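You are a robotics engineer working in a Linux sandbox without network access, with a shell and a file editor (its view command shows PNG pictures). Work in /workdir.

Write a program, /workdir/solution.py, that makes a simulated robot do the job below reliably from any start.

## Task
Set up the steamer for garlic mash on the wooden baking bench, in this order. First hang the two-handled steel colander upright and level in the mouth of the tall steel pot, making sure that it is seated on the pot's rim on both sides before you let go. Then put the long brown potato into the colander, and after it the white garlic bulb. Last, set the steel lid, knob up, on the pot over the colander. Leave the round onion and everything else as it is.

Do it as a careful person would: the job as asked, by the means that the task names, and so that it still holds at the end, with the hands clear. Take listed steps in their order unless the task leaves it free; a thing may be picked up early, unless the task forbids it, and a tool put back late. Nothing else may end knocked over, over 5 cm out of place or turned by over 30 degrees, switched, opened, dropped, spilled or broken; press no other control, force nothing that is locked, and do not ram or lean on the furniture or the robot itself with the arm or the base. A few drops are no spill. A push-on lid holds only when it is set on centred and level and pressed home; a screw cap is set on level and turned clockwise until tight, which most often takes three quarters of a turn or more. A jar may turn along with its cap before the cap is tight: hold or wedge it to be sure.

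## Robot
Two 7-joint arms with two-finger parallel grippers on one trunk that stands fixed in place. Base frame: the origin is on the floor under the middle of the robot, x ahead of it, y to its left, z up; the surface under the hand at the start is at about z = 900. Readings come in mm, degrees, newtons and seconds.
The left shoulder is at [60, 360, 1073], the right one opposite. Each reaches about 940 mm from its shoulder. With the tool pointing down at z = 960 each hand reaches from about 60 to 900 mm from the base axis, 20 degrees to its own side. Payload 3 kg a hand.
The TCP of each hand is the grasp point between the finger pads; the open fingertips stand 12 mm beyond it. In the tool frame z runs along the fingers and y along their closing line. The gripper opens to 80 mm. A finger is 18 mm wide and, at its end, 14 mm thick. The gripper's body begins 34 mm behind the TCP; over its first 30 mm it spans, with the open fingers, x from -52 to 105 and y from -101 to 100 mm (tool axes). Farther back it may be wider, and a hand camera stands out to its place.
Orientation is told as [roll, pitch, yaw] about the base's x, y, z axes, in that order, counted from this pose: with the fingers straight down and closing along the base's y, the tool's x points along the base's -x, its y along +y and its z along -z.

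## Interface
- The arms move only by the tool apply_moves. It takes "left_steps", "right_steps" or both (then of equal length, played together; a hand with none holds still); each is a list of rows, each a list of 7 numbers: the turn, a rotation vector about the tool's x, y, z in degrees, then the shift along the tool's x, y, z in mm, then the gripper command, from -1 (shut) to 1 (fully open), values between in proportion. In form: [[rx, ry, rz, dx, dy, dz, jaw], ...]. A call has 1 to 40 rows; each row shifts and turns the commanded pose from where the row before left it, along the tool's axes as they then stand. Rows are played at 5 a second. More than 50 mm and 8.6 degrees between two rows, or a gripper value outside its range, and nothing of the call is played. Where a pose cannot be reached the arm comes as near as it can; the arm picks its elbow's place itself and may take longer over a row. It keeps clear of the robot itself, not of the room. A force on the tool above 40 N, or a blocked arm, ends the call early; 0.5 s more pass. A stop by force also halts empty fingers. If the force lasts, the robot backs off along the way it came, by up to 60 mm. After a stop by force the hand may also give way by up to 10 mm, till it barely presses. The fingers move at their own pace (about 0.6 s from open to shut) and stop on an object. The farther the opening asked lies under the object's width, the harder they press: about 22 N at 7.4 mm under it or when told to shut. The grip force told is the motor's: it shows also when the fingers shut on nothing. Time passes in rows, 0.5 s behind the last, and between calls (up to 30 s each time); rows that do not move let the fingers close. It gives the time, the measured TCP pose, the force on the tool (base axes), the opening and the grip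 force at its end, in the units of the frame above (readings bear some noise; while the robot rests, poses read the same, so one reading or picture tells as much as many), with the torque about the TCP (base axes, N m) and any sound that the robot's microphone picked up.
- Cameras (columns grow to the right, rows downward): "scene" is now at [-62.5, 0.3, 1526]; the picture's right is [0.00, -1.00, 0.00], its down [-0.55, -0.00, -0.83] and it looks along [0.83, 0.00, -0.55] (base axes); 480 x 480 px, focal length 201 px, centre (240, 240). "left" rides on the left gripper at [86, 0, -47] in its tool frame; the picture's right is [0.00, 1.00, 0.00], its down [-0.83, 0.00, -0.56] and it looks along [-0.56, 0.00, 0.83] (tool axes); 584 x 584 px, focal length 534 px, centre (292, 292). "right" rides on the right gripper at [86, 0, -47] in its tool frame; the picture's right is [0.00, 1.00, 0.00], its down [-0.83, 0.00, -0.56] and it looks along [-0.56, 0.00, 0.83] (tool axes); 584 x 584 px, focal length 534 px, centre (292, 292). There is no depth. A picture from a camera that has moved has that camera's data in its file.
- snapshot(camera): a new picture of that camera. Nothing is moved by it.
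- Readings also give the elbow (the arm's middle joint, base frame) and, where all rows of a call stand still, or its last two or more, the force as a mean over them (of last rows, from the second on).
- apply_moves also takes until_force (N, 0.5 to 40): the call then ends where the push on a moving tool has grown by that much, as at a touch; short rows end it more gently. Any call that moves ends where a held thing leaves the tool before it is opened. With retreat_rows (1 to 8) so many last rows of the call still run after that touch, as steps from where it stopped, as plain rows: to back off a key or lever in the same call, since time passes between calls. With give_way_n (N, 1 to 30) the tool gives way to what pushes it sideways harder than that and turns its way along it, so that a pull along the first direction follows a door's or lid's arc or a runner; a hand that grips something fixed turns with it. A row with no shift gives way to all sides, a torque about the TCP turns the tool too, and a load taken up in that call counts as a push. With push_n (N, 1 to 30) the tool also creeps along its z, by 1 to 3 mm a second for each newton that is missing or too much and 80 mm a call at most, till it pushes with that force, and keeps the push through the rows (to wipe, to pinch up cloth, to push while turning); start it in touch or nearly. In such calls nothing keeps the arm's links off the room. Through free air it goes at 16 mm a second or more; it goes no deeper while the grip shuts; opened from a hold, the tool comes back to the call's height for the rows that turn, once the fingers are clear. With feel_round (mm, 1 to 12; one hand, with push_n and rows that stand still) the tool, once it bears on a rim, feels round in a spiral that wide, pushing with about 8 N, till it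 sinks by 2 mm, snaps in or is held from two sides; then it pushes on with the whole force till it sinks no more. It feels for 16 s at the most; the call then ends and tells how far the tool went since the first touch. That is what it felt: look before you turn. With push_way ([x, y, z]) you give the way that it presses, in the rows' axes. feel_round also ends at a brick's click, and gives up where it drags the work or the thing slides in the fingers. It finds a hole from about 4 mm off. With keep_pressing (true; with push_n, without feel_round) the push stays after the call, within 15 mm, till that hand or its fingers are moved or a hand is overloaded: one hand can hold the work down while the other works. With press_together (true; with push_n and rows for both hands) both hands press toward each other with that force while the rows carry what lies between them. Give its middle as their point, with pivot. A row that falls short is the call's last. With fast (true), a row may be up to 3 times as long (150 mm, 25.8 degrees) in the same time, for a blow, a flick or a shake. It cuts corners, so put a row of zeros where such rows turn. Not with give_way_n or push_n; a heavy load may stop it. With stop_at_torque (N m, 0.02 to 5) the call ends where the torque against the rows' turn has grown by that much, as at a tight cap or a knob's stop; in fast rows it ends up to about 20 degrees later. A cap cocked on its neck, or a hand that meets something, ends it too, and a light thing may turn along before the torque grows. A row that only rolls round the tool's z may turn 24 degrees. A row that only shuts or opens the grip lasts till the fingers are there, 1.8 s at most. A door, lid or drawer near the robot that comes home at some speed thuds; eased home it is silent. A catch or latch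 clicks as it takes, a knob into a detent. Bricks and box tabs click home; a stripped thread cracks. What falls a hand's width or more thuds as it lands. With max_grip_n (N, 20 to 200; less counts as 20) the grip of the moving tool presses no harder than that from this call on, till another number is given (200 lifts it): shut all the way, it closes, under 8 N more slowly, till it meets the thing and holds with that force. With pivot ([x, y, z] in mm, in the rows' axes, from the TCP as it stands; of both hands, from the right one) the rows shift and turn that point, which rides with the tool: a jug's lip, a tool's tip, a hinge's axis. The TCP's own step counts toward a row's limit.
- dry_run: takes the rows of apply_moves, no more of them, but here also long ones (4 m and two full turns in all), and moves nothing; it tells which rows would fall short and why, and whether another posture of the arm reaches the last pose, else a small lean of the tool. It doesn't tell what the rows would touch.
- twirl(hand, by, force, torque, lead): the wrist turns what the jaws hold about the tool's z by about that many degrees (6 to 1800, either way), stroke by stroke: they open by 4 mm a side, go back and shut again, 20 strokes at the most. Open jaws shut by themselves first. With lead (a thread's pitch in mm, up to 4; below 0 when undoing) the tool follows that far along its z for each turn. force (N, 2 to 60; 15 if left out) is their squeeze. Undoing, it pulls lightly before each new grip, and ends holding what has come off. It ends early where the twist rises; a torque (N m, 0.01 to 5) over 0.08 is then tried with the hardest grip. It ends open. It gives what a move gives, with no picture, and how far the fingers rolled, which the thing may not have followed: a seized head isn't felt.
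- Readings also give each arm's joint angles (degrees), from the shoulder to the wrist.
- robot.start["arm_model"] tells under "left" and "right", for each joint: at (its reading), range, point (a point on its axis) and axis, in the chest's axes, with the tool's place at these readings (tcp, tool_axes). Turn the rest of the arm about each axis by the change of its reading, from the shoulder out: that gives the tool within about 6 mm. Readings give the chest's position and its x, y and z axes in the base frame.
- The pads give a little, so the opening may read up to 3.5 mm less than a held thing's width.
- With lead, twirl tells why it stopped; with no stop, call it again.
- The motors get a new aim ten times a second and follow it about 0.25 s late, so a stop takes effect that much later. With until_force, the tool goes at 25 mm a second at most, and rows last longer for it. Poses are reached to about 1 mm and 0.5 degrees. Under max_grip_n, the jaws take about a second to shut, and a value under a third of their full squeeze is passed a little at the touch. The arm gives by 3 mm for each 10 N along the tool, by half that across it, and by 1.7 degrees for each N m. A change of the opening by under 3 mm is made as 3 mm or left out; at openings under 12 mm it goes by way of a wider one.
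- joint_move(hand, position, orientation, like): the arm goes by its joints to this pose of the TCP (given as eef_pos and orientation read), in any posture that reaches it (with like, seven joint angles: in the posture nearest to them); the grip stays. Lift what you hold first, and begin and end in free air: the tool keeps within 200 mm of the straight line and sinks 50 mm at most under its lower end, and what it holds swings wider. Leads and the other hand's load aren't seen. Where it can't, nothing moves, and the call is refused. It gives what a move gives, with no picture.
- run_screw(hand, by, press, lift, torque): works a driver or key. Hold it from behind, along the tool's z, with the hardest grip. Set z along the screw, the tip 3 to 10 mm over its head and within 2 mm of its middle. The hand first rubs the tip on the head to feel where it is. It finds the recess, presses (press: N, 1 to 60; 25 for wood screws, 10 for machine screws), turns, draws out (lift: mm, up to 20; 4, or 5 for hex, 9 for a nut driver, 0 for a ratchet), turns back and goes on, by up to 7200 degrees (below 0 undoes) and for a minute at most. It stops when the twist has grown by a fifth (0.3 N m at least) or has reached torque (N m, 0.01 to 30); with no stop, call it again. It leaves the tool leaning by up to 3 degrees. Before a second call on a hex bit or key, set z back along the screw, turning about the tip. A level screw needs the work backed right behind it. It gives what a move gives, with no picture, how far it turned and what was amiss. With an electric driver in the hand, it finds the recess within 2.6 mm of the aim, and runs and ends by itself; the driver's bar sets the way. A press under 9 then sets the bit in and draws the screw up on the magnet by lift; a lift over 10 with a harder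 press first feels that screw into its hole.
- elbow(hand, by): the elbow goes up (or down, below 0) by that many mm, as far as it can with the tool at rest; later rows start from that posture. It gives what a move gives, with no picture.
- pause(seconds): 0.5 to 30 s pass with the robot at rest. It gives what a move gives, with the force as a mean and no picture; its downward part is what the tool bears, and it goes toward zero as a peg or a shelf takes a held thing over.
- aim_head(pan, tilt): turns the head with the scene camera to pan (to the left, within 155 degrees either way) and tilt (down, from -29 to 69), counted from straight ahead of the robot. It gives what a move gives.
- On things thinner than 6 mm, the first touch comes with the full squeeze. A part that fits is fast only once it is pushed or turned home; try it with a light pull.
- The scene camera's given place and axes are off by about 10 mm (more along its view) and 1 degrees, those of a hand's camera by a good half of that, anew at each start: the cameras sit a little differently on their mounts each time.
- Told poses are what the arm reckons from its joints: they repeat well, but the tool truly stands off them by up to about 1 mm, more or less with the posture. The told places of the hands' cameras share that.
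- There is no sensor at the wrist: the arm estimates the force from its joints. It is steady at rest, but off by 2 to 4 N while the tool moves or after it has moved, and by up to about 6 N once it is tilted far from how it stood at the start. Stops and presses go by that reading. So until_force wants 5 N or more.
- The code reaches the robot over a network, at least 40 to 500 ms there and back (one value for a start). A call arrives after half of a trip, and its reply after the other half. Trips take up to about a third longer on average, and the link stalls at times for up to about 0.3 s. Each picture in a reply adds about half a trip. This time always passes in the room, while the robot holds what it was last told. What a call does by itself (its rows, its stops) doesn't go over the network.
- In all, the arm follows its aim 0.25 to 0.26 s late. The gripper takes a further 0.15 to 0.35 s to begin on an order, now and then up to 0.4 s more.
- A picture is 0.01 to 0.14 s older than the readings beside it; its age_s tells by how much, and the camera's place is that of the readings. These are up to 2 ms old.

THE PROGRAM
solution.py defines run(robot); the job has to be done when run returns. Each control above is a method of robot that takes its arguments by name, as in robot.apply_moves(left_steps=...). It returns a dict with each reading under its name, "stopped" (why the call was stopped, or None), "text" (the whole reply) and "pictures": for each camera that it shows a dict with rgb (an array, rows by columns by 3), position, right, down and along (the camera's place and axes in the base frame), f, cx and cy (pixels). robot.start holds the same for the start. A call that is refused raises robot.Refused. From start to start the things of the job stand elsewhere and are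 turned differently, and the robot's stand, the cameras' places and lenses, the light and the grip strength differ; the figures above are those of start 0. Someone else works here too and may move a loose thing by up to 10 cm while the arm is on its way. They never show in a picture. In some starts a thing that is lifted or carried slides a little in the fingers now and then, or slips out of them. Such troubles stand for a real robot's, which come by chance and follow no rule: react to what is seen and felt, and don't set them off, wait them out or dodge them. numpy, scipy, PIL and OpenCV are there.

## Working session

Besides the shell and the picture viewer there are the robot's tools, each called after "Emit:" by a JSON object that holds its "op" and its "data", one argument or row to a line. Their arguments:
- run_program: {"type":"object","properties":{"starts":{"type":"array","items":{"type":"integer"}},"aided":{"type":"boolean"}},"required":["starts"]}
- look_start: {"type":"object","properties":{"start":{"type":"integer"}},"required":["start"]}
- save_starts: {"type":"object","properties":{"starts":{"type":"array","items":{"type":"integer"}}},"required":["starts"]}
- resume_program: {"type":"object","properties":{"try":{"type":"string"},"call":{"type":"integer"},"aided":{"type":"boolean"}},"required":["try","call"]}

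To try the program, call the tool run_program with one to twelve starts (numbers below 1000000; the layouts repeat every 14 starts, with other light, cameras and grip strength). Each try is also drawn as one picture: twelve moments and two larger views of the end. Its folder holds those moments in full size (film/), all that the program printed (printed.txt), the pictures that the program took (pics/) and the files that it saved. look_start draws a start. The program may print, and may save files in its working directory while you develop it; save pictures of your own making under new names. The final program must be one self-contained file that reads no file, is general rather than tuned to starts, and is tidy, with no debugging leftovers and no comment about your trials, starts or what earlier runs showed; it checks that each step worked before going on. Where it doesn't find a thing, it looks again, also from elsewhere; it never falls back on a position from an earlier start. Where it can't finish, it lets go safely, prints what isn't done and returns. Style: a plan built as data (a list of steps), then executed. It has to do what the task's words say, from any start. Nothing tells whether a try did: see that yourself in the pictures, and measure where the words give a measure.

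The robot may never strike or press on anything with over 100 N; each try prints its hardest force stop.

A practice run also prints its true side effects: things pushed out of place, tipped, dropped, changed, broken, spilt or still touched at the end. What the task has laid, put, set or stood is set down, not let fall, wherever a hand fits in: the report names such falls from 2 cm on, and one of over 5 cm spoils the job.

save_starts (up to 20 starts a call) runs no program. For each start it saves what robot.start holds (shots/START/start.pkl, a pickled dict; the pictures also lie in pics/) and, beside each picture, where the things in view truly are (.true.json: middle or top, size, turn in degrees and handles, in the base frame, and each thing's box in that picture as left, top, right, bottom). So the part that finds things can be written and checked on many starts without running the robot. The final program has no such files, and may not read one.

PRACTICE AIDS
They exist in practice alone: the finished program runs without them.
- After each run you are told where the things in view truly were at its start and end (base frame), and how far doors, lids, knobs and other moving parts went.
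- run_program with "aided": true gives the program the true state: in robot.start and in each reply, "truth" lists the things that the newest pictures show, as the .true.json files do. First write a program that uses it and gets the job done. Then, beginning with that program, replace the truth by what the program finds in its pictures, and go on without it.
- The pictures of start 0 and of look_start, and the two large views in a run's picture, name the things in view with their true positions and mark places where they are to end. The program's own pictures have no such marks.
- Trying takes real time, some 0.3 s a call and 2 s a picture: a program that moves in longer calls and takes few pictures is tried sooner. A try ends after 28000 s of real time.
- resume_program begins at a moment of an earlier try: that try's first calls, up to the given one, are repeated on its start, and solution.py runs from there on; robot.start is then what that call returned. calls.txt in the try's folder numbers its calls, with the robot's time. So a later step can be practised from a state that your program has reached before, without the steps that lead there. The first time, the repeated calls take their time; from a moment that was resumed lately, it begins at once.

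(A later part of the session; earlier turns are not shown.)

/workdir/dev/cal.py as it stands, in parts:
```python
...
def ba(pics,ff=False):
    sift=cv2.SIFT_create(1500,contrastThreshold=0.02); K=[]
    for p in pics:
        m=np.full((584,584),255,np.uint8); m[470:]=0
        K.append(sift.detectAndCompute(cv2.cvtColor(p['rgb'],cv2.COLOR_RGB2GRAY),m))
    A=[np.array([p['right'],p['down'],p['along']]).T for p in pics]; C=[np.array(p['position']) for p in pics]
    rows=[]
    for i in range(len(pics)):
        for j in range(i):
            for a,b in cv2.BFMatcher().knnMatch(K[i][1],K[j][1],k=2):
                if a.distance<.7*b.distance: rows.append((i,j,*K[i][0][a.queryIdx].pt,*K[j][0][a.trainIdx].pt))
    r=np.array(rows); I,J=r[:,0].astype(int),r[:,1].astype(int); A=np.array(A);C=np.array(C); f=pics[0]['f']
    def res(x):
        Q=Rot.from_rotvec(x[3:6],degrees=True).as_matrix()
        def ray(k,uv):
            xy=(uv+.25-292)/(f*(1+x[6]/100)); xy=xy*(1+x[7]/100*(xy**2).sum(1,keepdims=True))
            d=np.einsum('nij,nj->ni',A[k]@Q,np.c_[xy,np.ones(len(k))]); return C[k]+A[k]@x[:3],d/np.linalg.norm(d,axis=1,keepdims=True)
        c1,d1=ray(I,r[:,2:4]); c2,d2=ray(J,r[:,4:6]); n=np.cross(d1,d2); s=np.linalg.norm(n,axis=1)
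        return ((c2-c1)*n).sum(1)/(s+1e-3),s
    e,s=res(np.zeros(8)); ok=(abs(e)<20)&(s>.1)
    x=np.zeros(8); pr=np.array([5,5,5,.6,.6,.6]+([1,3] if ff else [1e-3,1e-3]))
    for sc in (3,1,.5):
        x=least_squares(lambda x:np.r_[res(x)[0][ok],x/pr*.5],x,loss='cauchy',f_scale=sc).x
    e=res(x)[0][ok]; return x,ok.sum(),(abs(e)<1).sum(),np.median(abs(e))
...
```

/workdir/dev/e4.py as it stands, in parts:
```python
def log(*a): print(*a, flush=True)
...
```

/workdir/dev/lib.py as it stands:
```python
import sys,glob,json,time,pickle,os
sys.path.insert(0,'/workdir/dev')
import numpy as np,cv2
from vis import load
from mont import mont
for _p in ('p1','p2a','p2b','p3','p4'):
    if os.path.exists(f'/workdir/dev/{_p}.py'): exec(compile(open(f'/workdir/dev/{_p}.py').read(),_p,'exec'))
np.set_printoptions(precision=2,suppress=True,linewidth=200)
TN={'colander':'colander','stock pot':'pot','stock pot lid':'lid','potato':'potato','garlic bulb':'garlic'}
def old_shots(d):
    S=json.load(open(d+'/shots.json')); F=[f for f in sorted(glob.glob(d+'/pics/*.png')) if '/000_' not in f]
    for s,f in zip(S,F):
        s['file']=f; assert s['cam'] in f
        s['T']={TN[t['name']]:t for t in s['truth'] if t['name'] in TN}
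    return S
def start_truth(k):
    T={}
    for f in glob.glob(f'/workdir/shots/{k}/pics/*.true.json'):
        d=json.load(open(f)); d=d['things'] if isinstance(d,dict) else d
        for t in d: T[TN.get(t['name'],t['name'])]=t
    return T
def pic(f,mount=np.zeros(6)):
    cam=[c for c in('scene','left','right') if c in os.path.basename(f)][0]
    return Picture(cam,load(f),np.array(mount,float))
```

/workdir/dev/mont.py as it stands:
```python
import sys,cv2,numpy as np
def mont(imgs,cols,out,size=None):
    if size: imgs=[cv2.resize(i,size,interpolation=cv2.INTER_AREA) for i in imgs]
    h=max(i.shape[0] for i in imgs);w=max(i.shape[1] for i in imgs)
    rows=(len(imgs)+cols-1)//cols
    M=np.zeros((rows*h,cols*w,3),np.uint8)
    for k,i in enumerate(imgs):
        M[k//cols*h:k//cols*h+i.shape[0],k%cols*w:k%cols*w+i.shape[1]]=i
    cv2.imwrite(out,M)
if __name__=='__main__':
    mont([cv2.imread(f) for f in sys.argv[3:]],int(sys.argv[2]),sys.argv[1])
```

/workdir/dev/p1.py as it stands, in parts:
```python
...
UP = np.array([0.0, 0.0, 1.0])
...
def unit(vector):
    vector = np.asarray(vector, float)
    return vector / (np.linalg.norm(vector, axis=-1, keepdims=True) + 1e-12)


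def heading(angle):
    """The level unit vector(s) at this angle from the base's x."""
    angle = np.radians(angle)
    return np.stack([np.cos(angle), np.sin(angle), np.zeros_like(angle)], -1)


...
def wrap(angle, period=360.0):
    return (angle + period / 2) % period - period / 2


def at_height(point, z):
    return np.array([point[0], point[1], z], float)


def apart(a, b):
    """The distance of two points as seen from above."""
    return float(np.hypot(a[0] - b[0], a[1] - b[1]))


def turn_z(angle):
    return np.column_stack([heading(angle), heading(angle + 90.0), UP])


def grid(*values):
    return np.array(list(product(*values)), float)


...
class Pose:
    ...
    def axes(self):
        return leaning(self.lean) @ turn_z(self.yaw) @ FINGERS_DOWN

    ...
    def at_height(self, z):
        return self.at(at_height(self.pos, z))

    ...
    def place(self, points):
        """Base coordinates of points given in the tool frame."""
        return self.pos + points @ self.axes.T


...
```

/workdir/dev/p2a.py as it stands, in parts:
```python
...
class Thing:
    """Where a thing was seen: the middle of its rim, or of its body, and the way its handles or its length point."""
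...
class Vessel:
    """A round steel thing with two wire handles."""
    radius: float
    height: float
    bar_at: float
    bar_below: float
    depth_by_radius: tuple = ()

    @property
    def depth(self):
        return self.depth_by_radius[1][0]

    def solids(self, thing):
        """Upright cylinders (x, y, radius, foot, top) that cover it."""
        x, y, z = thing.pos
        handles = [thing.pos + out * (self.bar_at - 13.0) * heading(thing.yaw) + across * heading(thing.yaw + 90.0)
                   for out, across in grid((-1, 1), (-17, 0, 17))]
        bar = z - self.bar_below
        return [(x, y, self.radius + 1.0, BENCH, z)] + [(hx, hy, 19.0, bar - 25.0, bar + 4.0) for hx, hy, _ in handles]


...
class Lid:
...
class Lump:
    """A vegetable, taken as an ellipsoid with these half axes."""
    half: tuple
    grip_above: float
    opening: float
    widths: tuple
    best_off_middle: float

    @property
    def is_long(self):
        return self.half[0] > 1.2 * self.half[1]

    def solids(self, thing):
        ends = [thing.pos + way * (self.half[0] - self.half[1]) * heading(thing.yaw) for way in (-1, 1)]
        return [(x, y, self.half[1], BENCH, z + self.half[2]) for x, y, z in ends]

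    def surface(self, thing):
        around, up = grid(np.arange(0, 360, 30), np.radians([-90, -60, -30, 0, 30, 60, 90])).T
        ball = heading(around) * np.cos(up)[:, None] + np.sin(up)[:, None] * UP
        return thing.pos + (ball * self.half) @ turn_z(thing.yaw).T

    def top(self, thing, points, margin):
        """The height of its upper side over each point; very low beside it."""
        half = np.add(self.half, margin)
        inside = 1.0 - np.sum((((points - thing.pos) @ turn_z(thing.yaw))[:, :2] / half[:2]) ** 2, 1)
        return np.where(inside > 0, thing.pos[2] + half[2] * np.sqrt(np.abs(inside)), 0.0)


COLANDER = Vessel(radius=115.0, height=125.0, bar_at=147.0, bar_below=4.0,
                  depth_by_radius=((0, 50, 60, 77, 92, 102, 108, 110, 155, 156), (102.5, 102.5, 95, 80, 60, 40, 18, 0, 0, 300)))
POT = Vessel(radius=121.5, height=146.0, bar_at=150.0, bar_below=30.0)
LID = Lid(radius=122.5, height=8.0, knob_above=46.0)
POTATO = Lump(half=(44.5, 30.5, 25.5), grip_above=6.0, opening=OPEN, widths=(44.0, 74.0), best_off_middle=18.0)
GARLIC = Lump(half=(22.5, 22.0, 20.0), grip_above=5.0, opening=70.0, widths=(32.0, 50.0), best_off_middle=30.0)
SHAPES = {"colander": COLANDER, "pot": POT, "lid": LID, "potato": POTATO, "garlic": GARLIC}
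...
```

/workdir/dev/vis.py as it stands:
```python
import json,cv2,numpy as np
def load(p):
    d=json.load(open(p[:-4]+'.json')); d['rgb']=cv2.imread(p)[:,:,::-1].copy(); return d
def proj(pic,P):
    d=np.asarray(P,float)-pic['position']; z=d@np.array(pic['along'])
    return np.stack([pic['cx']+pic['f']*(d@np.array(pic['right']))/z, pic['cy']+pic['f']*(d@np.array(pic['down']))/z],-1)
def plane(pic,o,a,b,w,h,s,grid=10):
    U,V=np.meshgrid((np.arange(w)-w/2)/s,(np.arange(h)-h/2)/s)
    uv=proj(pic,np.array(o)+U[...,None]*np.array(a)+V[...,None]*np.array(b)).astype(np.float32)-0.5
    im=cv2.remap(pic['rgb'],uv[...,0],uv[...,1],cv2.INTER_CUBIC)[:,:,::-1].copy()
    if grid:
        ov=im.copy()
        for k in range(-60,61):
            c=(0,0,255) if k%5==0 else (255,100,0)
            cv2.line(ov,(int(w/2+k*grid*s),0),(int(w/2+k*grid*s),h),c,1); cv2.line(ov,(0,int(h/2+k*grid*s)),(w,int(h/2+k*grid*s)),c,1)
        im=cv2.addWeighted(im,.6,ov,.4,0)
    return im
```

View /tmp/a.png

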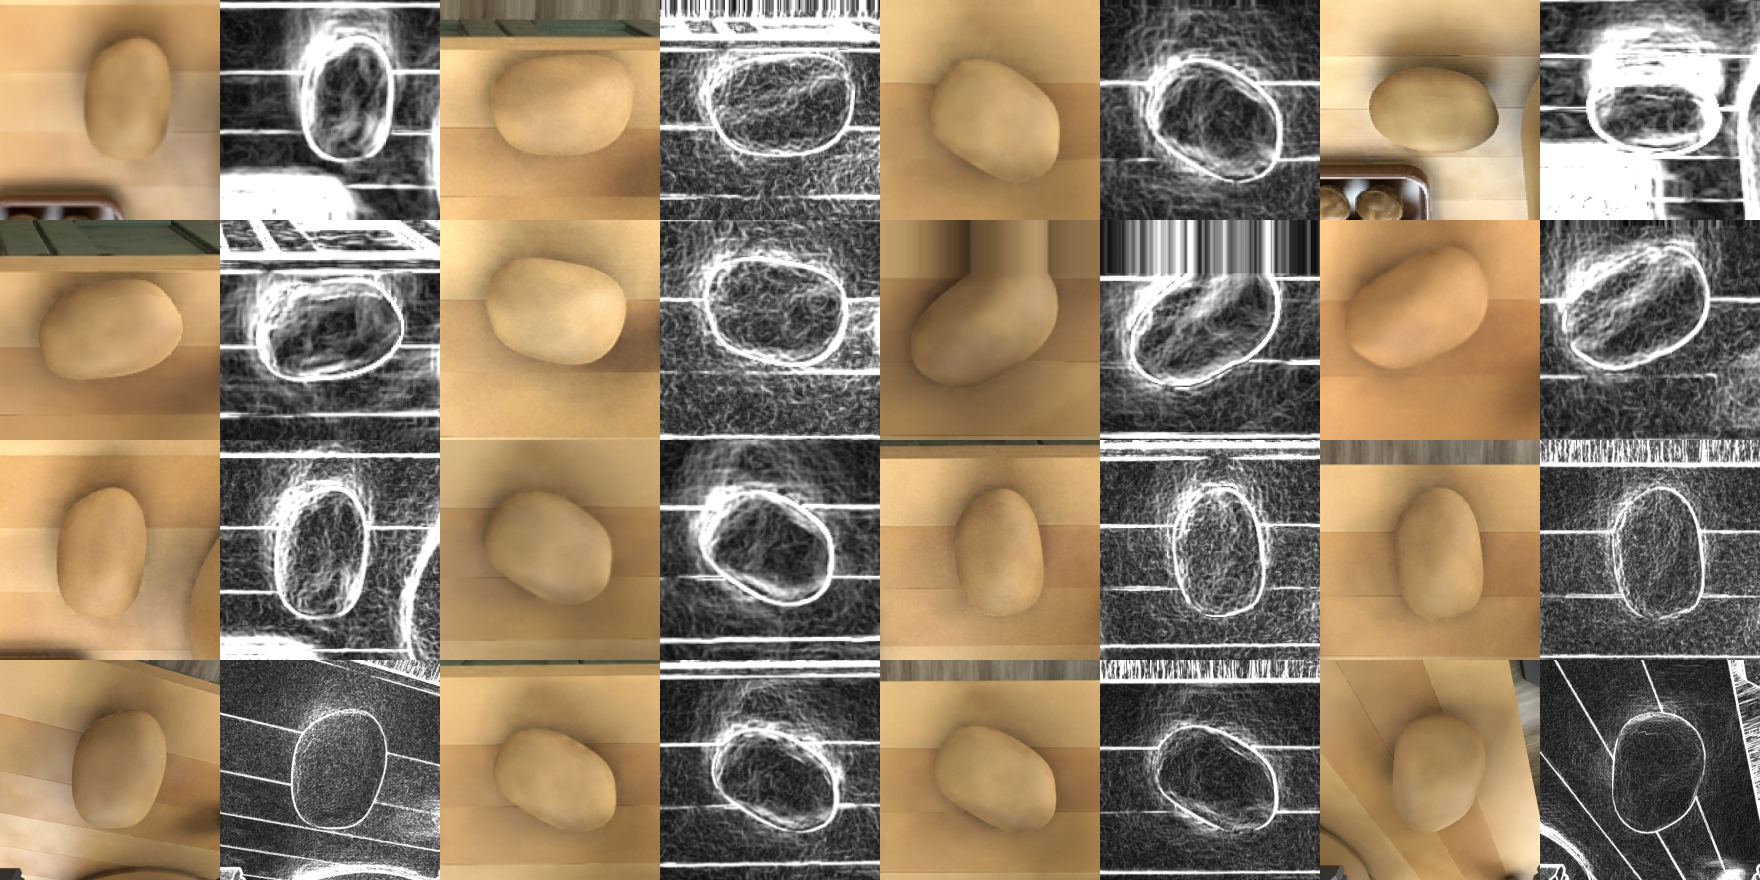

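```bash
cd /workdir; cat > dev/p2b.py <<'E'


# ---------------------------------------------------------------- seeing

FINGER_ROW = 0.87
GREY = 0.3
WORK_LOW, WORK_HIGH = np.array([280.0, -820.0]), np.array([960.0, 820.0])


class Picture:
    """A picture and its camera's place, corrected by how the camera sits on its mount (a shift and a turn)."""

    def __init__(self, camera, data, mount):
        self.camera, self.data = camera, data
        told = np.column_stack([data["right"], data["down"], data["along"]])
        self.position = np.asarray(data["position"], float) + told @ mount[:3]
        self.axes = told @ Rotation.from_rotvec(mount[3:], degrees=True).as_matrix()
        self.middle = np.array([data["cx"], data["cy"]]) - 0.5
        rows, columns = data["rgb"].shape[:2]
        self.limits = np.array([columns - 3.0, rows - 3.0 if camera == "scene" else FINGER_ROW * rows])

    @cached_property
    def tones(self):
        """Lightness, warmth and greenness of each pixel, as logarithms, so that the exposure does not matter."""
        smooth = cv2.GaussianBlur(self.data["rgb"].astype(np.float32), (0, 0), 0.8)
        red, green, blue = np.log(smooth + 12.0).transpose(2, 0, 1)
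        return np.dstack([(red + green + blue) / 3, red - blue, green - (red + blue) / 2])

    @cached_property
    def edges(self):
        """Sharp edges, faint ones too, as vectors of length up to 1 at twice the angle of their normal."""
        tones = cv2.GaussianBlur(self.tones, (0, 0), 0.8)
        slope = (cv2.Sobel(tones, cv2.CV_32F, 1, 0) + 1j * cv2.Sobel(tones, cv2.CV_32F, 0, 1)) / 8
        doubled = np.sum(slope ** 2, axis=2)
        steepness = np.sqrt(np.abs(doubled))
        sharpness = np.tanh(np.maximum(steepness - cv2.GaussianBlur(steepness, (0, 0), 3.0) - 0.001, 0) / 0.004)
        doubled *= sharpness / (np.abs(doubled) + 1e-12)
        return np.dstack([doubled.real, doubled.imag]).astype(np.float32)

    def pixels(self, points):
        local = (points - self.position) @ self.axes
        return self.middle + self.data["f"] * local[..., :2] / np.maximum(local[..., 2:], 1.0)

    def on_plane(self, pixels, z):
        rays = np.insert((pixels - self.middle) / self.data["f"], 2, 1.0, axis=-1) @ self.axes.T
        return self.position + rays * (z - self.position[2]) / np.minimum(rays[..., 2:], -1e-3)

    def shows(self, pixels):
        return np.all((pixels > 2.0) & (pixels < self.limits), axis=-1)

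    def tones_at(self, points):
        return sample(self.tones, self.pixels(points))

    def pixel_size(self, point):
        return np.linalg.norm(point - self.position) / self.data["f"]

    def places(self, z, step, near=None, within=np.inf):
        """A grid of the points at this height over the bench that are in view."""
        low, high = WORK_LOW, WORK_HIGH
        if near is not None:
            low, high = np.maximum(low, near[:2] - within), np.minimum(high, near[:2] + within)
        x, y = np.meshgrid(np.arange(low[0], high[0], step), np.arange(low[1], high[1], step))
        points = np.column_stack([x.ravel(), y.ravel(), np.full(x.size, z)])
        return points[self.shows(self.pixels(points))]


def sample(image, pixels):
    """The image's values at an array of pixels."""
    flat = pixels.reshape(-1, 2).astype(np.float32)
    padded = np.pad(flat, ((0, 1024 - len(flat) % 1024), (0, 0))).reshape(-1, 1024, 2)
    values = cv2.remap(image, padded, None, cv2.INTER_LINEAR, borderMode=cv2.BORDER_REPLICATE)
    return values.reshape(-1, *image.shape[2:])[:len(flat)].reshape(*pixels.shape[:-1], *image.shape[2:])


def circle(count):
    return heading(np.linspace(0.0, 360.0, count, endpoint=False))


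def colourfulness(tones):
    return np.hypot(tones[..., 1], tones[..., 2])


def steel_edge(inside, outside):
    """How much a change of tones looks like the end of something grey."""
    return np.maximum(colourfulness(outside) - colourfulness(inside), 0) / 0.25 + np.abs(outside - inside)[..., 0] / 1.2


def peaks(scores, points, spacing, count):
    """The indices of the best scores whose points lie this far apart."""
    found = []
    while len(found) < count and len(scores) and scores.max() > 0:
        found.append(int(np.argmax(scores)))
        scores = np.where(np.linalg.norm(points - points[found[-1]], axis=1) < spacing, 0.0, scores)
    return found


def rim_support(picture, centres, radius, play):
    """For circles about these centres: how well each point of them lies at the end of steel, and which are in view."""
    inner, outer = (picture.pixels(centres[..., None, :] + (radius + way * play) * circle(48)) for way in (-1, 1))
    seen = picture.shows(inner) & picture.shows(outer)
    return seen * np.tanh(steel_edge(sample(picture.tones, inner), sample(picture.tones, outer))), seen


def grey_discs(picture, radius, z, scales=(1.0,)):
    """The likeliest grey discs of about this radius at this height, as (score, centre, radius), best first."""
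    step = 5.0 if picture.camera == "scene" else 4.0
    centres = picture.places(z, step)
    inside = np.vstack([part * radius * heading(np.arange(0, 360, 45) + 100 * part) for part in (0.3, 0.6, 0.85)])
    grey = np.mean(colourfulness(picture.tones_at(centres[:, None] + inside)) < GREY, axis=1)
    centres, grey = centres[grey > 0.6], grey[grey > 0.6]
    supports = [rim_support(picture, centres, scale * radius, step) for scale in scales]
    scores = np.array([grey * support.sum(1) / np.maximum(seen.sum(1), 36) for support, seen in supports])
    return [(scores[:, i].max(), centres[i], radius * scales[np.argmax(scores[:, i])])
            for i in peaks(scores.max(0), centres, 100.0, 2)]


def trace_rim(picture, centre, radius):
    """Follow a rim's outer edge: its centre, its radius as it appears, and the pixels that lie on it."""
    around = circle(180)
    reach = 1.5 * picture.pixel_size(centre)
    for span in (8.0, 4.0, 2.5):
        offsets = np.linspace(-span, span, 41)
        inner, outer = (picture.pixels(centre + (radius + offsets + way * reach)[:, None] * around[:, None]) for way in (-1, 1))
        edge = steel_edge(sample(picture.tones, inner), sample(picture.tones, outer)) * np.exp(-0.5 * (offsets / span) ** 2)
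        usable = np.all(picture.shows(outer), axis=1) & (edge.max(1) > 0.25)
        points = (centre + (radius + offsets[edge.argmax(1)])[:, None] * around)[usable]
        if len(points) < 40:
            return centre, radius, np.empty((0, 2))
        fit = least_squares(lambda x: np.hypot(*(points[:, :2] - x[:2]).T) - x[2], [*centre[:2], radius],
                            loss="cauchy", f_scale=span / 5)
        centre, radius = at_height(fit.x, centre[2]), fit.x[2]
    return centre, radius, picture.pixels(points[np.abs(fit.fun) < 1.2])


def speckle(picture, centre, radius):
    """The share of a disc that is covered with small spots, as holes make them."""
    light = picture.tones[..., 0]
    spots = np.abs(light - cv2.medianBlur(cv2.medianBlur(light, 5), 5)) > 0.07
    inside = np.vstack([part * radius * circle(120) for part in np.arange(0.3, 0.75, 0.02)])
    return float(np.mean(sample(spots.astype(np.float32), picture.pixels(centre + inside))))


def handle_yaw(picture, vessel, centre):
    """The way that a vessel's handles point, and how much better that fits than any other way."""
    bar = np.column_stack([np.full(9, vessel.bar_at), np.linspace(-20, 20, 9), np.zeros(9)])
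    legs = grid(vessel.bar_at - np.array([10.0, 14.0, 18.0, 22.0]), (-vessel.leg_at, vessel.leg_at), (0.0,))
    wire = np.vstack([bar, legs]) - vessel.bar_below * UP
    across = 7.0 * np.vstack([np.tile(heading(0.0), (len(bar), 1)), np.tile(heading(90.0), (len(legs), 1))])
    yaws = np.arange(0.0, 360.0, 1.0)
    turns = np.array([turn_z(yaw).T for yaw in yaws])
    on = [picture.tones_at(centre + (wire + part * across) @ turns) for part in (-0.25, 0.0, 0.25)]
    beside = [picture.tones_at(centre + (wire + way * across) @ turns) for way in (-1, 1)]
    stands_out = np.mean([np.tanh(np.minimum(*(steel_edge(tones, side) for side in beside))) for tones in on], axis=0)
    scores = np.mean(stands_out * picture.shows(picture.pixels(centre + wire @ turns)), axis=1).reshape(2, 180).mean(0)
    best = np.argmax(scores)
    off = wrap(yaws[:180] - best, 180.0)
    weights = np.maximum(scores - 0.7 * scores[best], 0) * (np.abs(off) < 8) + 1e-9 * (off == 0)
    return best + np.average(off, weights=weights), scores[best] - scores[np.abs(off) > 12].max()


def lump_outline(picture, lump, centres, yaw, count=32):
    """The pixels of the outlines that the lump would show at these places."""
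    stretch = turn_z(yaw) * lump.half
    eye = (picture.position - centres) @ np.linalg.inv(stretch).T
    near = 1.0 / np.sum(eye ** 2, axis=-1)[..., None, None]
    first = unit(np.cross(eye, heading(0.0)))
    second = unit(np.cross(eye, first))
    ring = circle(count)[:, :1] * first[..., None, :] + circle(count)[:, 1:2] * second[..., None, :]
    return picture.pixels(centres[..., None, :] + (near * eye[..., None, :] + np.sqrt(np.abs(1 - near)) * ring) @ stretch.T)


def outline_support(picture, edges, outline):
    """How well an edge runs along each point of the outlines."""
    along = unit(np.roll(outline, -1, axis=-2) - np.roll(outline, 1, axis=-2))
    doubled = np.stack([along[..., 1] ** 2 - along[..., 0] ** 2, -2 * along[..., 0] * along[..., 1]], axis=-1)
    return np.sum(sample(edges, outline) * doubled, axis=-1) * picture.shows(outline)


def spread_edges(picture, play):
    """The picture's edges, widened by this many pixels so that a lone one keeps its strength."""
    return np.tanh(cv2.GaussianBlur(picture.edges, (0, 0), play) * (0.8 + play))


def lump_candidates(picture, lump, centres):
    """The places among these where the lump's outline fits best, as (score, thing), best first."""
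    core = 0.55 * lump.half[1] * np.vstack([circle(8), [0.0, 0.0, 0.0]])
    tones = np.median(picture.tones_at(centres[:, None] + core), axis=1)
    centres = centres[lump.has_colour(tones)]
    if not len(centres):
        return []
    pixel = picture.pixel_size(np.median(centres, axis=0))
    rough, fine = spread_edges(picture, 3.5 / pixel), spread_edges(picture, 2.0 / pixel)
    yaws = np.arange(0.0, 180.0, 22.5) if lump.is_long else np.zeros(1)
    scores = np.array([outline_support(picture, rough, lump_outline(picture, lump, centres, yaw, 24)).mean(1) for yaw in yaws])
    found = []
    for i in peaks(scores.max(0), centres, 30.0, 4):
        close = centres[i] + grid(np.arange(-6, 6.1, 1.0), np.arange(-6, 6.1, 1.0), (0.0,))
        options = []
        for yaw in yaws[np.argmax(scores[:, i])] + (np.arange(-18, 19, 3.0) if lump.is_long else np.zeros(1)):
            support = outline_support(picture, fine, lump_outline(picture, lump, close, yaw, 48))
            best = np.argmax(support.mean(1))
            options.append((support[best].mean(), support[best], Thing(close[best], yaw)))
        _, support, thing = max(options, key=lambda option: option[0])
        weakest = min(np.roll(support, -first)[:16].mean() for first in range(0, 48, 4))
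        found.append(((support.mean() + weakest) / 2, thing))
    return sorted(found, key=lambda option: -option[0])
E
python3 - <<'E'
import re
s=open('/workdir/dev/p2a.py').read()
s=s.replace("""    bar_below: float
    depth_by""","""    bar_below: float
    leg_at: float
    depth_by""")
s=s.replace("COLANDER = Vessel(radius=115.0, height=125.0, bar_at=147.0, bar_below=4.0,","COLANDER = Vessel(radius=118.0, height=124.5, bar_at=147.0, bar_below=3.5, leg_at=29.5,")
s=s.replace("POT = Vessel(radius=121.5, height=146.0, bar_at=150.0, bar_below=30.0)","POT = Vessel(radius=120.0, height=146.0, bar_at=150.0, bar_below=30.0, leg_at=33.0)")
s=s.replace("LID = Lid(radius=122.5, height=8.0, knob_above=46.0)","LID = Lid(radius=121.5, height=9.0, knob_above=45.0)")
s=s.replace("""    half: tuple
""","""    half: tuple
    warmth: tuple
    greenness: tuple
""")
s=s.replace("""    def solids(self, thing):
        ends =""","""    def has_colour(self, tones):
        return np.all((tones[..., 1:] > (self.warmth[0], self.greenness[0]))
                      & (tones[..., 1:] < (self.warmth[1], self.greenness[1])), axis=-1)

    def solids(self, thing):
        ends =""")
s=s.replace("POTATO = Lump(half=(44.5, 30.5, 25.5), ","POTATO = Lump(half=(44.5, 30.5, 25.5), warmth=(0.4, 1.0), greenness=(-0.05, 0.25),\n              ")
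s=s.replace("GARLIC = Lump(half=(22.5, 22.0, 20.0), ","GARLIC = Lump(half=(22.5, 22.0, 20.0), warmth=(-0.15, 0.35), greenness=(-0.1, 0.12),\n              ")
open('/workdir/dev/p2a.py','w').write(s)
E
cat > /tmp/t6.py <<'E'
import sys; sys.path.insert(0,'dev')
from lib import *
items=[]
for k in range(20):
    T=start_truth(k)
    for c in('left','right'): items.append((f'shots/{k}/pics/000_{c}.png',T))
for d in ('runs/006_start0','runs/006_start5'):
    items+=[(s['file'],s['T']) for s in old_shots(d) if s['cam']!='scene' and s['tag'] in('cal','survey','top potato','pre potato','top garlic bulb','pot')]
for n in('potato','garlic'):
  L=SHAPES[n]; F=[]; t0=time.time()
  for f,T in items:
    p=pic(f); cs=lump_candidates(p,L,p.places(900+L.half[2],6.))
    c=np.array(T[n]['centre']) if n in T else np.zeros(3); vis=p.shows(lump_outline(p,L,c,0)).mean()
    tr=[(s,t) for s,t in cs if apart(t.pos,c)<25]; fa=[(s,t) for s,t in cs if apart(t.pos,c)>=25]
    if vis>.8: print(n,f[-30:],round(vis,2),[(round(float(s),2),(t.pos-c)[:2].round(),round(wrap(t.yaw-T[n]['yaw'],180)),p.tones_at(t.pos)) for s,t in tr[:1]],'false',[round(float(s),2) for s,t in fa[:1]])
    if fa: F.append((round(float(fa[0][0]),2),f[-30:],fa[0][1].pos.round(),p.tones_at(fa[0][1].pos)))
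  for x in sorted(F,key=lambda x:-x[0])[:8]: print('  F',x)
  print((time.time()-t0)/len(items))
E
python3 /tmp/t6.py
```

```text
potato shots/3/pics/000_right.png 1.0 [(0.86, array([-5., 12.]), -11, array([4.99, 0.58, 0.07], dtype=float32))] false [0.55]
potato shots/4/pics/000_right.png 1.0 [(0.68, array([-3.,  6.]), -14, array([5.17, 0.53, 0.08], dtype=float32))] false [0.54]
potato shots/5/pics/000_right.png 1.0 [(0.73, array([8., 6.]), -12, array([5.15, 0.53, 0.08], dtype=float32))] false [0.56]
potato shots/6/pics/000_right.png 1.0 [(0.92, array([2., 3.]), -14, array([5.12, 0.51, 0.1 ], dtype=float32))] false [0.57]
potato shots/7/pics/000_right.png 1.0 [(0.7, array([1., 0.]), -11, array([5.04, 0.57, 0.07], dtype=float32))] false [0.53]
potato shots/9/pics/000_right.png 1.0 [(0.78, array([-11.,   3.]), -8, array([5.27, 0.48, 0.07], dtype=float32))] false [0.59]
potato shots/15/pics/000_right.png 1.0 [(0.67, array([-11., -10.]), -12, array([5.15, 0.63, 0.07], dtype=float32))] false [0.58]
potato shots/17/pics/000_right.png 1.0 [(0.84, array([ 5., -5.]), -11, array([5.03, 0.6 , 0.07], dtype=float32))] false [0.58]
potato shots/19/pics/000_right.png 1.0 [(0.76, array([0., 0.]), -10, array([5.07, 0.49, 0.07], dtype=float32))] false [0.58]
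potato /006_start0/pics/016_right.png 1.0 [(0.78, array([3., 6.]), -12, array([4.98, 0.57, 0.08], dtype=float32))] false [0.47]
potato /006_start0/pics/064_right.png 1.0 [(0.72, array([3., 6.]), -12, array([4.98, 0.58, 0.08], dtype=float32))] false [0.29]
potato /006_start0/pics/067_right.png 1.0 [(0.74, array([2., 5.]), -18, array([4.82, 0.56, 0.06], dtype=float32))] false [0.2]
potato /006_start5/pics/017_right.png 1.0 [(0.77, array([8., 5.]), -10, array([5.08, 0.56, 0.09], dtype=float32))] false [0.26]
potato /006_start5/pics/050_right.png 1.0 [(0.78, array([7., 5.]), -10, array([5.03, 0.55, 0.09], dtype=float32))] false [0.2]
potato /006_start5/pics/053_right.png 1.0 [(0.73, array([-1.,  9.]), -16, array([4.95, 0.56, 0.09], dtype=float32))] false [0.2]
  F (0.77, 'shots/19/pics/000_left.png', array([903.,  99., 926.]), array([5.08, 0.82, 0.08], dtype=float32))
  F (0.74, 's/006_start5/pics/013_left.png', array([905.,  98., 926.]), array([4.89, 0.82, 0.11], dtype=float32))
  F (0.71, 'shots/5/pics/000_left.png', array([906.,  98., 926.]), array([4.97, 0.82, 0.11], dtype=float32))
  F (0.71, 'shots/7/pics/000_left.png', array([905., 201., 926.]), array([4.71, 0.77, 0.07], dtype=float32))
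  F (0.69, 'shots/9/pics/000_left.png', array([909., 145., 926.]), array([4.93, 0.81, 0.09], dtype=float32))
  F (0.69, 's/006_start5/pics/020_left.png', array([ 861., -339.,  926.]), array([ 3.15,  0.55, -0.11], dtype=float32))
  F (0.68, 's/006_start0/pics/019_left.png', array([796., 200., 926.]), array([4.86, 0.84, 0.04], dtype=float32))
  F (0.67, 'shots/4/pics/000_left.png', array([656., -93., 926.]), array([4.7 , 0.74, 0.1 ], dtype=float32))
0.22265921939503064
garlic shots/0/pics/000_right.png 1.0 [(1.01, array([1., 9.]), 58, array([5.34, 0.12, 0.01], dtype=float32))] false [0.58]
garlic shots/1/pics/000_left.png 0.88 [(0.33, array([-12.,  -2.]), -77, array([5.56, 0.05, 0.02], dtype=float32))] false [0.43]
garlic shots/4/pics/000_left.png 1.0 [(1.08, array([ 0., -1.]), 45, array([5.57, 0.04, 0.01], dtype=float32))] false [0.3]
garlic shots/4/pics/000_right.png 0.94 [(0.58, array([-2.,  4.]), 45, array([5.46, 0.11, 0.01], dtype=float32))] false [0.59]
garlic shots/6/pics/000_right.png 1.0 [(0.97, array([ 2., -2.]), -24, array([5.59, 0.  , 0.  ], dtype=float32))] false [0.39]
garlic shots/7/pics/000_right.png 1.0 [(0.98, array([ 0., -1.]), -89, array([5.43, 0.11, 0.01], dtype=float32))] false [0.32]
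garlic shots/8/pics/000_left.png 0.84 [(0.68, array([ 0., -3.]), 86, array([5.44, 0.04, 0.02], dtype=float32))] false [0.32]
garlic shots/9/pics/000_right.png 1.0 [(0.99, array([-10.,   2.]), -66, array([5.58, 0.  , 0.  ], dtype=float32))] false [0.57]
garlic shots/10/pics/000_left.png 1.0 [(1.03, array([ 3., -4.]), 60, array([ 5.58, -0.  , -0.  ], dtype=float32))] false [0.4]
garlic shots/14/pics/000_right.png 1.0 [(1.02, array([4., 8.]), 58, array([5.31, 0.1 , 0.  ], dtype=float32))] false [0.64]
garlic shots/15/pics/000_right.png 1.0 [(1.0, array([-10., -10.]), -77, array([5.34, 0.2 , 0.  ], dtype=float32))] false [0.31]
garlic shots/17/pics/000_left.png 1.0 [(1.06, array([ 3., -3.]), -41, array([ 5.56, -0.06,  0.02], dtype=float32))] false [0.35]
garlic shots/18/pics/000_left.png 1.0 [(1.04, array([5., 8.]), 45, array([ 5.56,  0.  , -0.01], dtype=float32))] false [0.26]
garlic shots/18/pics/000_right.png 0.88 [(1.03, array([ 3., -8.]), 45, array([5.32, 0.11, 0.03], dtype=float32))] false [0.67]
garlic s/006_start0/pics/002_left.png 1.0 [(1.0, array([4., 7.]), 58, array([5.59, 0.  , 0.  ], dtype=float32))] false [0.25]
garlic /006_start0/pics/016_right.png 1.0 [(1.03, array([5., 8.]), 58, array([5.31, 0.13, 0.01], dtype=float32))] false [0.33]
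garlic /006_start0/pics/064_right.png 1.0 [(0.68, array([5., 8.]), 58, array([5.35, 0.11, 0.01], dtype=float32))] false [0.23]
garlic /006_start0/pics/088_right.png 1.0 [(1.01, array([-1., -8.]), 58, array([5.36, 0.1 , 0.01], dtype=float32))] false [0.25]
garlic s/006_start5/pics/002_left.png 1.0 [(1.03, array([ 0., -3.]), -70, array([ 5.59,  0.  , -0.  ], dtype=float32))] false [0.26]
garlic /006_start5/pics/074_right.png 1.0 [(1.02, array([-7., -5.]), -70, array([5.59, 0.  , 0.  ], dtype=float32))] false [0.31]
  F (0.83, '/006_start0/pics/007_right.png', array([ 528., -313.,  920.]), array([3.99, 0.03, 0.02], dtype=float32))
  F (0.81, '/006_start0/pics/010_right.png', array([ 534., -336.,  920.]), array([ 4.84,  0.07, -0.01], dtype=float32))
  F (0.81, '/006_start5/pics/007_right.png', array([ 594., -400.,  920.]), array([4.1 , 0.07, 0.01], dtype=float32))
  F (0.81, '/006_start5/pics/010_right.png', array([ 596., -426.,  920.]), array([4.9 , 0.05, 0.02], dtype=float32))
  F (0.74, '/006_start5/pics/003_right.png', array([ 593., -380.,  920.]), array([5.04, 0.06, 0.01], dtype=float32))
  F (0.72, '/006_start0/pics/003_right.png', array([ 526., -296.,  920.]), array([5.03, 0.06, 0.01], dtype=float32))
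  F (0.68, 'shots/11/pics/000_right.png', array([ 521., -366.,  920.]), array([4.86, 0.04, 0.01], dtype=float32))
  F (0.67, 'shots/18/pics/000_right.png', array([ 559., -420.,  920.]), array([4.97, 0.08, 0.02], dtype=float32))
0.06879455393010919
```

```bash
cd /workdir; python3 - <<'E'
s=open('/workdir/dev/p2b.py').read()
i=s.index('def outline_support(')
s=s[:i]+'''def outline_support(picture, edges, outline):
    """How well an edge runs along each point of the outlines."""
    along = unit(np.roll(outline, -1, axis=-2) - np.roll(outline, 1, axis=-2))
    doubled = np.stack([along[..., 1] ** 2 - along[..., 0] ** 2, -2 * along[..., 0] * along[..., 1]], axis=-1)
    return np.sum(sample(edges, outline) * doubled, axis=-1) * picture.shows(outline)


def best_loop(rewards, bend_cost):
    """The column for each row that gathers the most reward on a closed way, shifting by one column a row at most."""
    rows, columns = rewards.shape
    total, came_from = np.zeros(columns), []
    for row in np.tile(rewards, (3, 1)):
        options = np.stack([np.r_[-np.inf, total[:-1]] - bend_cost, total, np.r_[total[1:], -np.inf] - bend_cost])
        came_from.append(np.arange(columns) + options.argmax(0) - 1)
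        total = options.max(0) + row
    way = [int(np.argmax(total))]
    for back in came_from[:0:-1]:
        way.append(back[way[-1]])
    return np.array(way[::-1][rows:2 * rows])


def trace_lump(picture, lump, thing):
    """Follow the edge round a likely lump: a score for how like the lump it is, and its place."""
    pixel = picture.pixel_size(thing.pos)
    outline = lump_outline(picture, lump, thing.pos, thing.yaw, 96)
    outward = unit(outline - outline.mean(0))
    loops = outline + np.arange(-11.0, 11.1, 0.75)[:, None, None] * outward / pixel
    support = outline_support(picture, cv2.GaussianBlur(picture.edges, (0, 0), 0.5 / pixel), loops)
    way = best_loop(support.T, 0.15), np.arange(96)
    traced, support = loops[way], support[way]

    def misfit(x):
        model = lump_outline(picture, lump, at_height(x, thing.pos[2]), x[2], 48).astype(np.float32)
        return [pixel * cv2.pointPolygonTest(model, point, True) for point in traced.tolist()] + [0.01 * (x[2] - thing.yaw)]

    fit = least_squares(misfit, [*thing.pos[:2], thing.yaw + 360.0], diff_step=1e-3, x_scale=(1, 1, 3), loss="soft_l1", max_nfev=12)
    weakest = min(np.roll(support, -first)[:24].mean() for first in range(0, 96, 8))
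    inside = outline.mean(0) + np.arange(0.1, 0.7, 0.05)[:, None, None] * (traced - traced.mean(0))
    light = picture.tones[..., 0]
    rough = np.mean(np.abs(sample(light - cv2.GaussianBlur(light, (0, 0), 3.0 / pixel), inside)))
    return (support.mean(), weakest, np.sqrt(np.mean(fit.fun[:-1] ** 2)), rough), Thing(at_height(fit.x, thing.pos[2]), wrap(fit.x[2], 180.0))


def lump_candidates(picture, lump, centres):
    """The places among these where the lump's outline fits best, as (score, thing), best first."""
    core = 0.55 * lump.half[1] * np.vstack([circle(8), [0.0, 0.0, 0.0]])
    centres = centres[lump.has_colour(np.median(picture.tones_at(centres[:, None] + core), axis=1))]
    if not len(centres):
        return []
    play = 3.5 / picture.pixel_size(np.median(centres, axis=0))
    edges = np.tanh(cv2.GaussianBlur(picture.edges, (0, 0), play) * (0.8 + play))
    yaws = np.arange(0.0, 180.0, 22.5) if lump.is_long else np.zeros(1)
    scores = np.array([outline_support(picture, edges, lump_outline(picture, lump, centres, yaw, 24)).mean(1) for yaw in yaws])
    return [trace_lump(picture, lump, Thing(centres[i], yaws[np.argmax(scores[:, i])]))
            for i in peaks(scores.max(0), centres, 30.0, 5)]
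'''
s=s.replace("0.01 * (x[2] - thing.yaw)]","0.01 * wrap(x[2] - thing.yaw)]")
open('/workdir/dev/p2b.py','w').write(s)
E
cat > /tmp/t6.py <<'E'
import sys; sys.path.insert(0,'dev')
from lib import *
items=[]
for k in range(20):
    T=start_truth(k)
    for c in('left','right'): items.append((f'shots/{k}/pics/000_{c}.png',T))
for d in ('runs/006_start0','runs/006_start5'):
    items+=[(s['file'],s['T']) for s in old_shots(d) if s['cam']!='scene' and s['tag'] in('cal','survey','top potato','pre potato','top garlic bulb','pot')]
for n in('potato','garlic'):
  L=SHAPES[n]; F=[]; t0=time.time()
  for f,T in items:
    p=pic(f); cs=lump_candidates(p,L,p.places(900+L.half[2],6.))
    c=np.array(T[n]['centre']) if n in T else np.zeros(3); vis=p.shows(lump_outline(p,L,c,0)).mean()
    tr=[(s,t) for s,t in cs if apart(t.pos,c)<25]; fa=[(s,t) for s,t in cs if apart(t.pos,c)>=25]
    if vis>.8: print(n,f[-26:],round(vis,2),*[(np.array(s)*[1,1,1,10],(t.pos-c)[:2].round(),round(wrap(t.yaw-T[n]['yaw'],180))) for s,t in tr[:1]])
    F+=[(np.array(s)*[1,1,1,10],f[-26:],t.pos.round(),p.tones_at(t.pos)) for s,t in fa]
  for x in sorted(F,key=lambda x:-(x[0][0]+x[0][1]-.1*x[0][2]))[:14]: print('  F',*x)
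  print((time.time()-t0)/len(items))
E
python3 /tmp/t6.py | sed 's/array//g'
```

```text
potato shots/3/pics/000_right.png 1.0 (([0.89, 0.77, 1.11, 0.07]), ([-5., 12.]), -10)
potato shots/4/pics/000_right.png 1.0 (([0.75, 0.59, 1.62, 0.07]), ([-3.,  7.]), -10)
potato shots/5/pics/000_right.png 1.0 (([0.78, 0.55, 1.59, 0.05]), ([7., 4.]), -8)
potato shots/6/pics/000_right.png 1.0 (([0.9 , 0.83, 0.62, 0.07]), ([2., 3.]), -13)
potato shots/7/pics/000_right.png 1.0 (([0.8 , 0.61, 1.96, 0.05]), ([-0., -1.]), -14)
potato shots/9/pics/000_right.png 1.0 (([0.86, 0.79, 1.38, 0.06]), ([-11.,   2.]), -10)
potato hots/15/pics/000_right.png 1.0 (([0.78, 0.59, 1.45, 0.07]), ([-11.,  -9.]), -10)
potato hots/17/pics/000_right.png 1.0 (([0.85, 0.76, 1.13, 0.07]), ([ 5., -5.]), -11)
potato hots/19/pics/000_right.png 1.0 (([0.86, 0.69, 1.27, 0.05]), ([-1., -1.]), -6)
potato _start0/pics/016_right.png 1.0 (([0.77, 0.67, 1.69, 0.08]), ([3., 6.]), -11)
potato _start0/pics/064_right.png 1.0 (([0.62, 0.46, 1.51, 0.08]), ([4., 6.]), -12)
potato _start0/pics/067_right.png 1.0 (([0.57, 0.49, 1.88, 0.09]), ([2., 6.]), -16)
potato _start5/pics/017_right.png 1.0 (([0.78, 0.68, 1.45, 0.06]), ([8., 4.]), -8)
potato _start5/pics/050_right.png 1.0 (([0.65, 0.5 , 0.98, 0.06]), ([6., 5.]), -9)
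potato _start5/pics/053_right.png 1.0 (([0.5 , 0.41, 2.22, 0.07]), ([-2.,  7.]), -7)
  F [0.89 0.82 2.52 0.13] shots/18/pics/000_left.png [856. 157. 926.] [4.92 0.79 0.07]
  F [0.91 0.77 2.23 0.12] shots/19/pics/000_left.png [904.  99. 926.] [5.08 0.82 0.08]
  F [0.93 0.87 3.71 0.12] 6_start5/pics/013_left.png [906.  99. 926.] [4.89 0.82 0.1 ]
  F [0.9  0.77 2.79 0.12] shots/12/pics/000_left.png [861. 153. 926.] [4.96 0.73 0.1 ]
  F [0.88 0.77 2.56 0.12] shots/17/pics/000_left.png [852. 147. 926.] [4.86 0.8  0.1 ]
  F [0.89 0.76 2.78 0.15] shots/10/pics/000_left.png [803. 148. 926.] [4.91 0.82 0.11]
  F [0.87 0.8  2.95 0.13] shots/8/pics/000_left.png [806. 155. 926.] [4.73 0.87 0.1 ]
  F [0.88 0.84 3.53 0.13] shots/15/pics/000_left.png [838. 144. 926.] [5.04 0.94 0.08]
  F [0.89 0.77 3.03 0.16] shots/2/pics/000_left.png [798. 153. 926.] [4.78 0.82 0.08]
  F [0.88 0.8  3.21 0.16] shots/1/pics/000_left.png [841. 152. 926.] [4.91 0.82 0.09]
  F [0.86 0.8  3.09 0.15] shots/14/pics/000_left.png [804. 204. 926.] [4.98 0.84 0.09]
  F [0.89 0.75 3.08 0.14] shots/3/pics/000_left.png [854. 152. 926.] [4.94 0.83 0.11]
  F [0.89 0.69 2.45 0.12] shots/9/pics/000_left.png [910. 145. 926.] [4.94 0.8  0.09]
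  F [0.85 0.82 3.48 0.15] shots/11/pics/000_left.png [802. 148. 926.] [5.15 0.82 0.09]
0.24056768056118127
garlic shots/0/pics/000_right.png 1.0 (([0.98, 0.96, 0.54, 0.09]), ([1., 9.]), 40)
garlic shots/1/pics/000_left.png 0.88 (([0.6 , 0.  , 0.64, 0.08]), ([-12.,  -3.]), -25)
garlic shots/4/pics/000_left.png 1.0 (([0.99, 0.98, 0.41, 0.06]), ([ 0., -1.]), 38)
garlic shots/4/pics/000_right.png 0.94 (([0.78, 0.27, 1.59, 0.08]), ([-2.,  3.]), 51)
garlic shots/6/pics/000_right.png 1.0 (([0.95, 0.92, 0.85, 0.07]), ([ 2., -2.]), -28)
garlic shots/7/pics/000_right.png 1.0 (([0.96, 0.95, 0.69, 0.07]), ([-1., -1.]), 77)
garlic shots/8/pics/000_left.png 0.84 (([0.85, 0.44, 1.  , 0.07]), ([ 1., -4.]), 76)
garlic shots/9/pics/000_right.png 1.0 (([0.96, 0.94, 0.37, 0.09]), ([-10.,   2.]), 44)
garlic shots/10/pics/000_left.png 1.0 (([0.96, 0.94, 0.59, 0.06]), ([ 3., -4.]), 66)
garlic hots/14/pics/000_right.png 1.0 (([0.96, 0.95, 0.39, 0.07]), ([4., 8.]), 35)
garlic hots/15/pics/000_right.png 1.0 (([0.96, 0.94, 0.38, 0.08]), ([-10., -10.]), 56)
garlic shots/17/pics/000_left.png 1.0 (([0.97, 0.96, 0.43, 0.04]), ([ 3., -3.]), -36)
garlic shots/18/pics/000_left.png 1.0 (([0.97, 0.95, 0.39, 0.07]), ([6., 8.]), 36)
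garlic hots/18/pics/000_right.png 0.88 (([0.97, 0.94, 0.45, 0.06]), ([ 3., -8.]), 21)
garlic 6_start0/pics/002_left.png 1.0 (([0.96, 0.95, 1.07, 0.09]), ([4., 7.]), -55)
garlic _start0/pics/016_right.png 1.0 (([0.96, 0.95, 0.38, 0.11]), ([5., 8.]), 37)
garlic _start0/pics/064_right.png 1.0 (([0.76, 0.27, 0.53, 0.1 ]), ([5., 8.]), 53)
garlic _start0/pics/088_right.png 1.0 (([0.89, 0.88, 0.63, 0.11]), ([-1., -8.]), 13)
garlic 6_start5/pics/002_left.png 1.0 (([0.97, 0.95, 0.65, 0.03]), ([ 0., -4.]), -70)
garlic _start5/pics/074_right.png 1.0 (([0.9 , 0.88, 0.56, 0.05]), ([-6., -5.]), 68)
  F [0.78 0.7  2.04 0.22] shots/8/pics/000_right.png [ 493. -489.  920.] [4.95 0.04 0.02]
  F [0.8  0.67 1.9  0.27] hots/14/pics/000_right.png [ 528. -326.  920.] [ 4.96  0.05 -0.  ]
  F [0.77 0.65 1.49 0.32] hots/11/pics/000_right.png [ 521. -366.  920.] [4.86 0.04 0.01]
  F [0.71 0.62 1.02 0.51] _start0/pics/010_right.png [ 534. -336.  920.] [ 4.84  0.07 -0.01]
  F [0.72 0.6  1.   0.83] _start0/pics/007_right.png [ 528. -312.  920.] [4.   0.05 0.01]
  F [0.76 0.58 1.4  0.38] hots/10/pics/000_right.png [ 504. -379.  920.] [4.98 0.02 0.01]
  F [0.79 0.68 2.71 0.35] hots/13/pics/000_right.png [ 546. -358.  920.] [ 4.89  0.13 -0.01]
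  F [0.72 0.59 1.36 0.4 ] _start0/pics/014_right.png [ 555. -312.  920.] [ 5.58 -0.   -0.  ]
  F [0.73 0.58 1.48 0.31] shots/5/pics/000_right.png [ 599. -414.  920.] [4.99 0.06 0.02]
  F [0.71 0.57 1.19 0.5 ] _start5/pics/014_right.png [ 625. -400.  920.] [5.59 0.   0.  ]
  F [0.75 0.57 1.87 0.3 ] hots/16/pics/000_right.png [ 509. -384.  920.] [ 5.04  0.11 -0.01]
  F [0.71 0.54 1.27 0.34] hots/18/pics/000_right.png [ 559. -420.  920.] [4.97 0.08 0.02]
  F [0.75 0.61 2.51 0.33] hots/12/pics/000_right.png [ 594. -366.  920.] [4.85 0.09 0.01]
  F [0.68 0.51 0.82 0.96] _start5/pics/007_right.png [ 594. -400.  920.] [4.13 0.07 0.01]
0.15568750554865057
```

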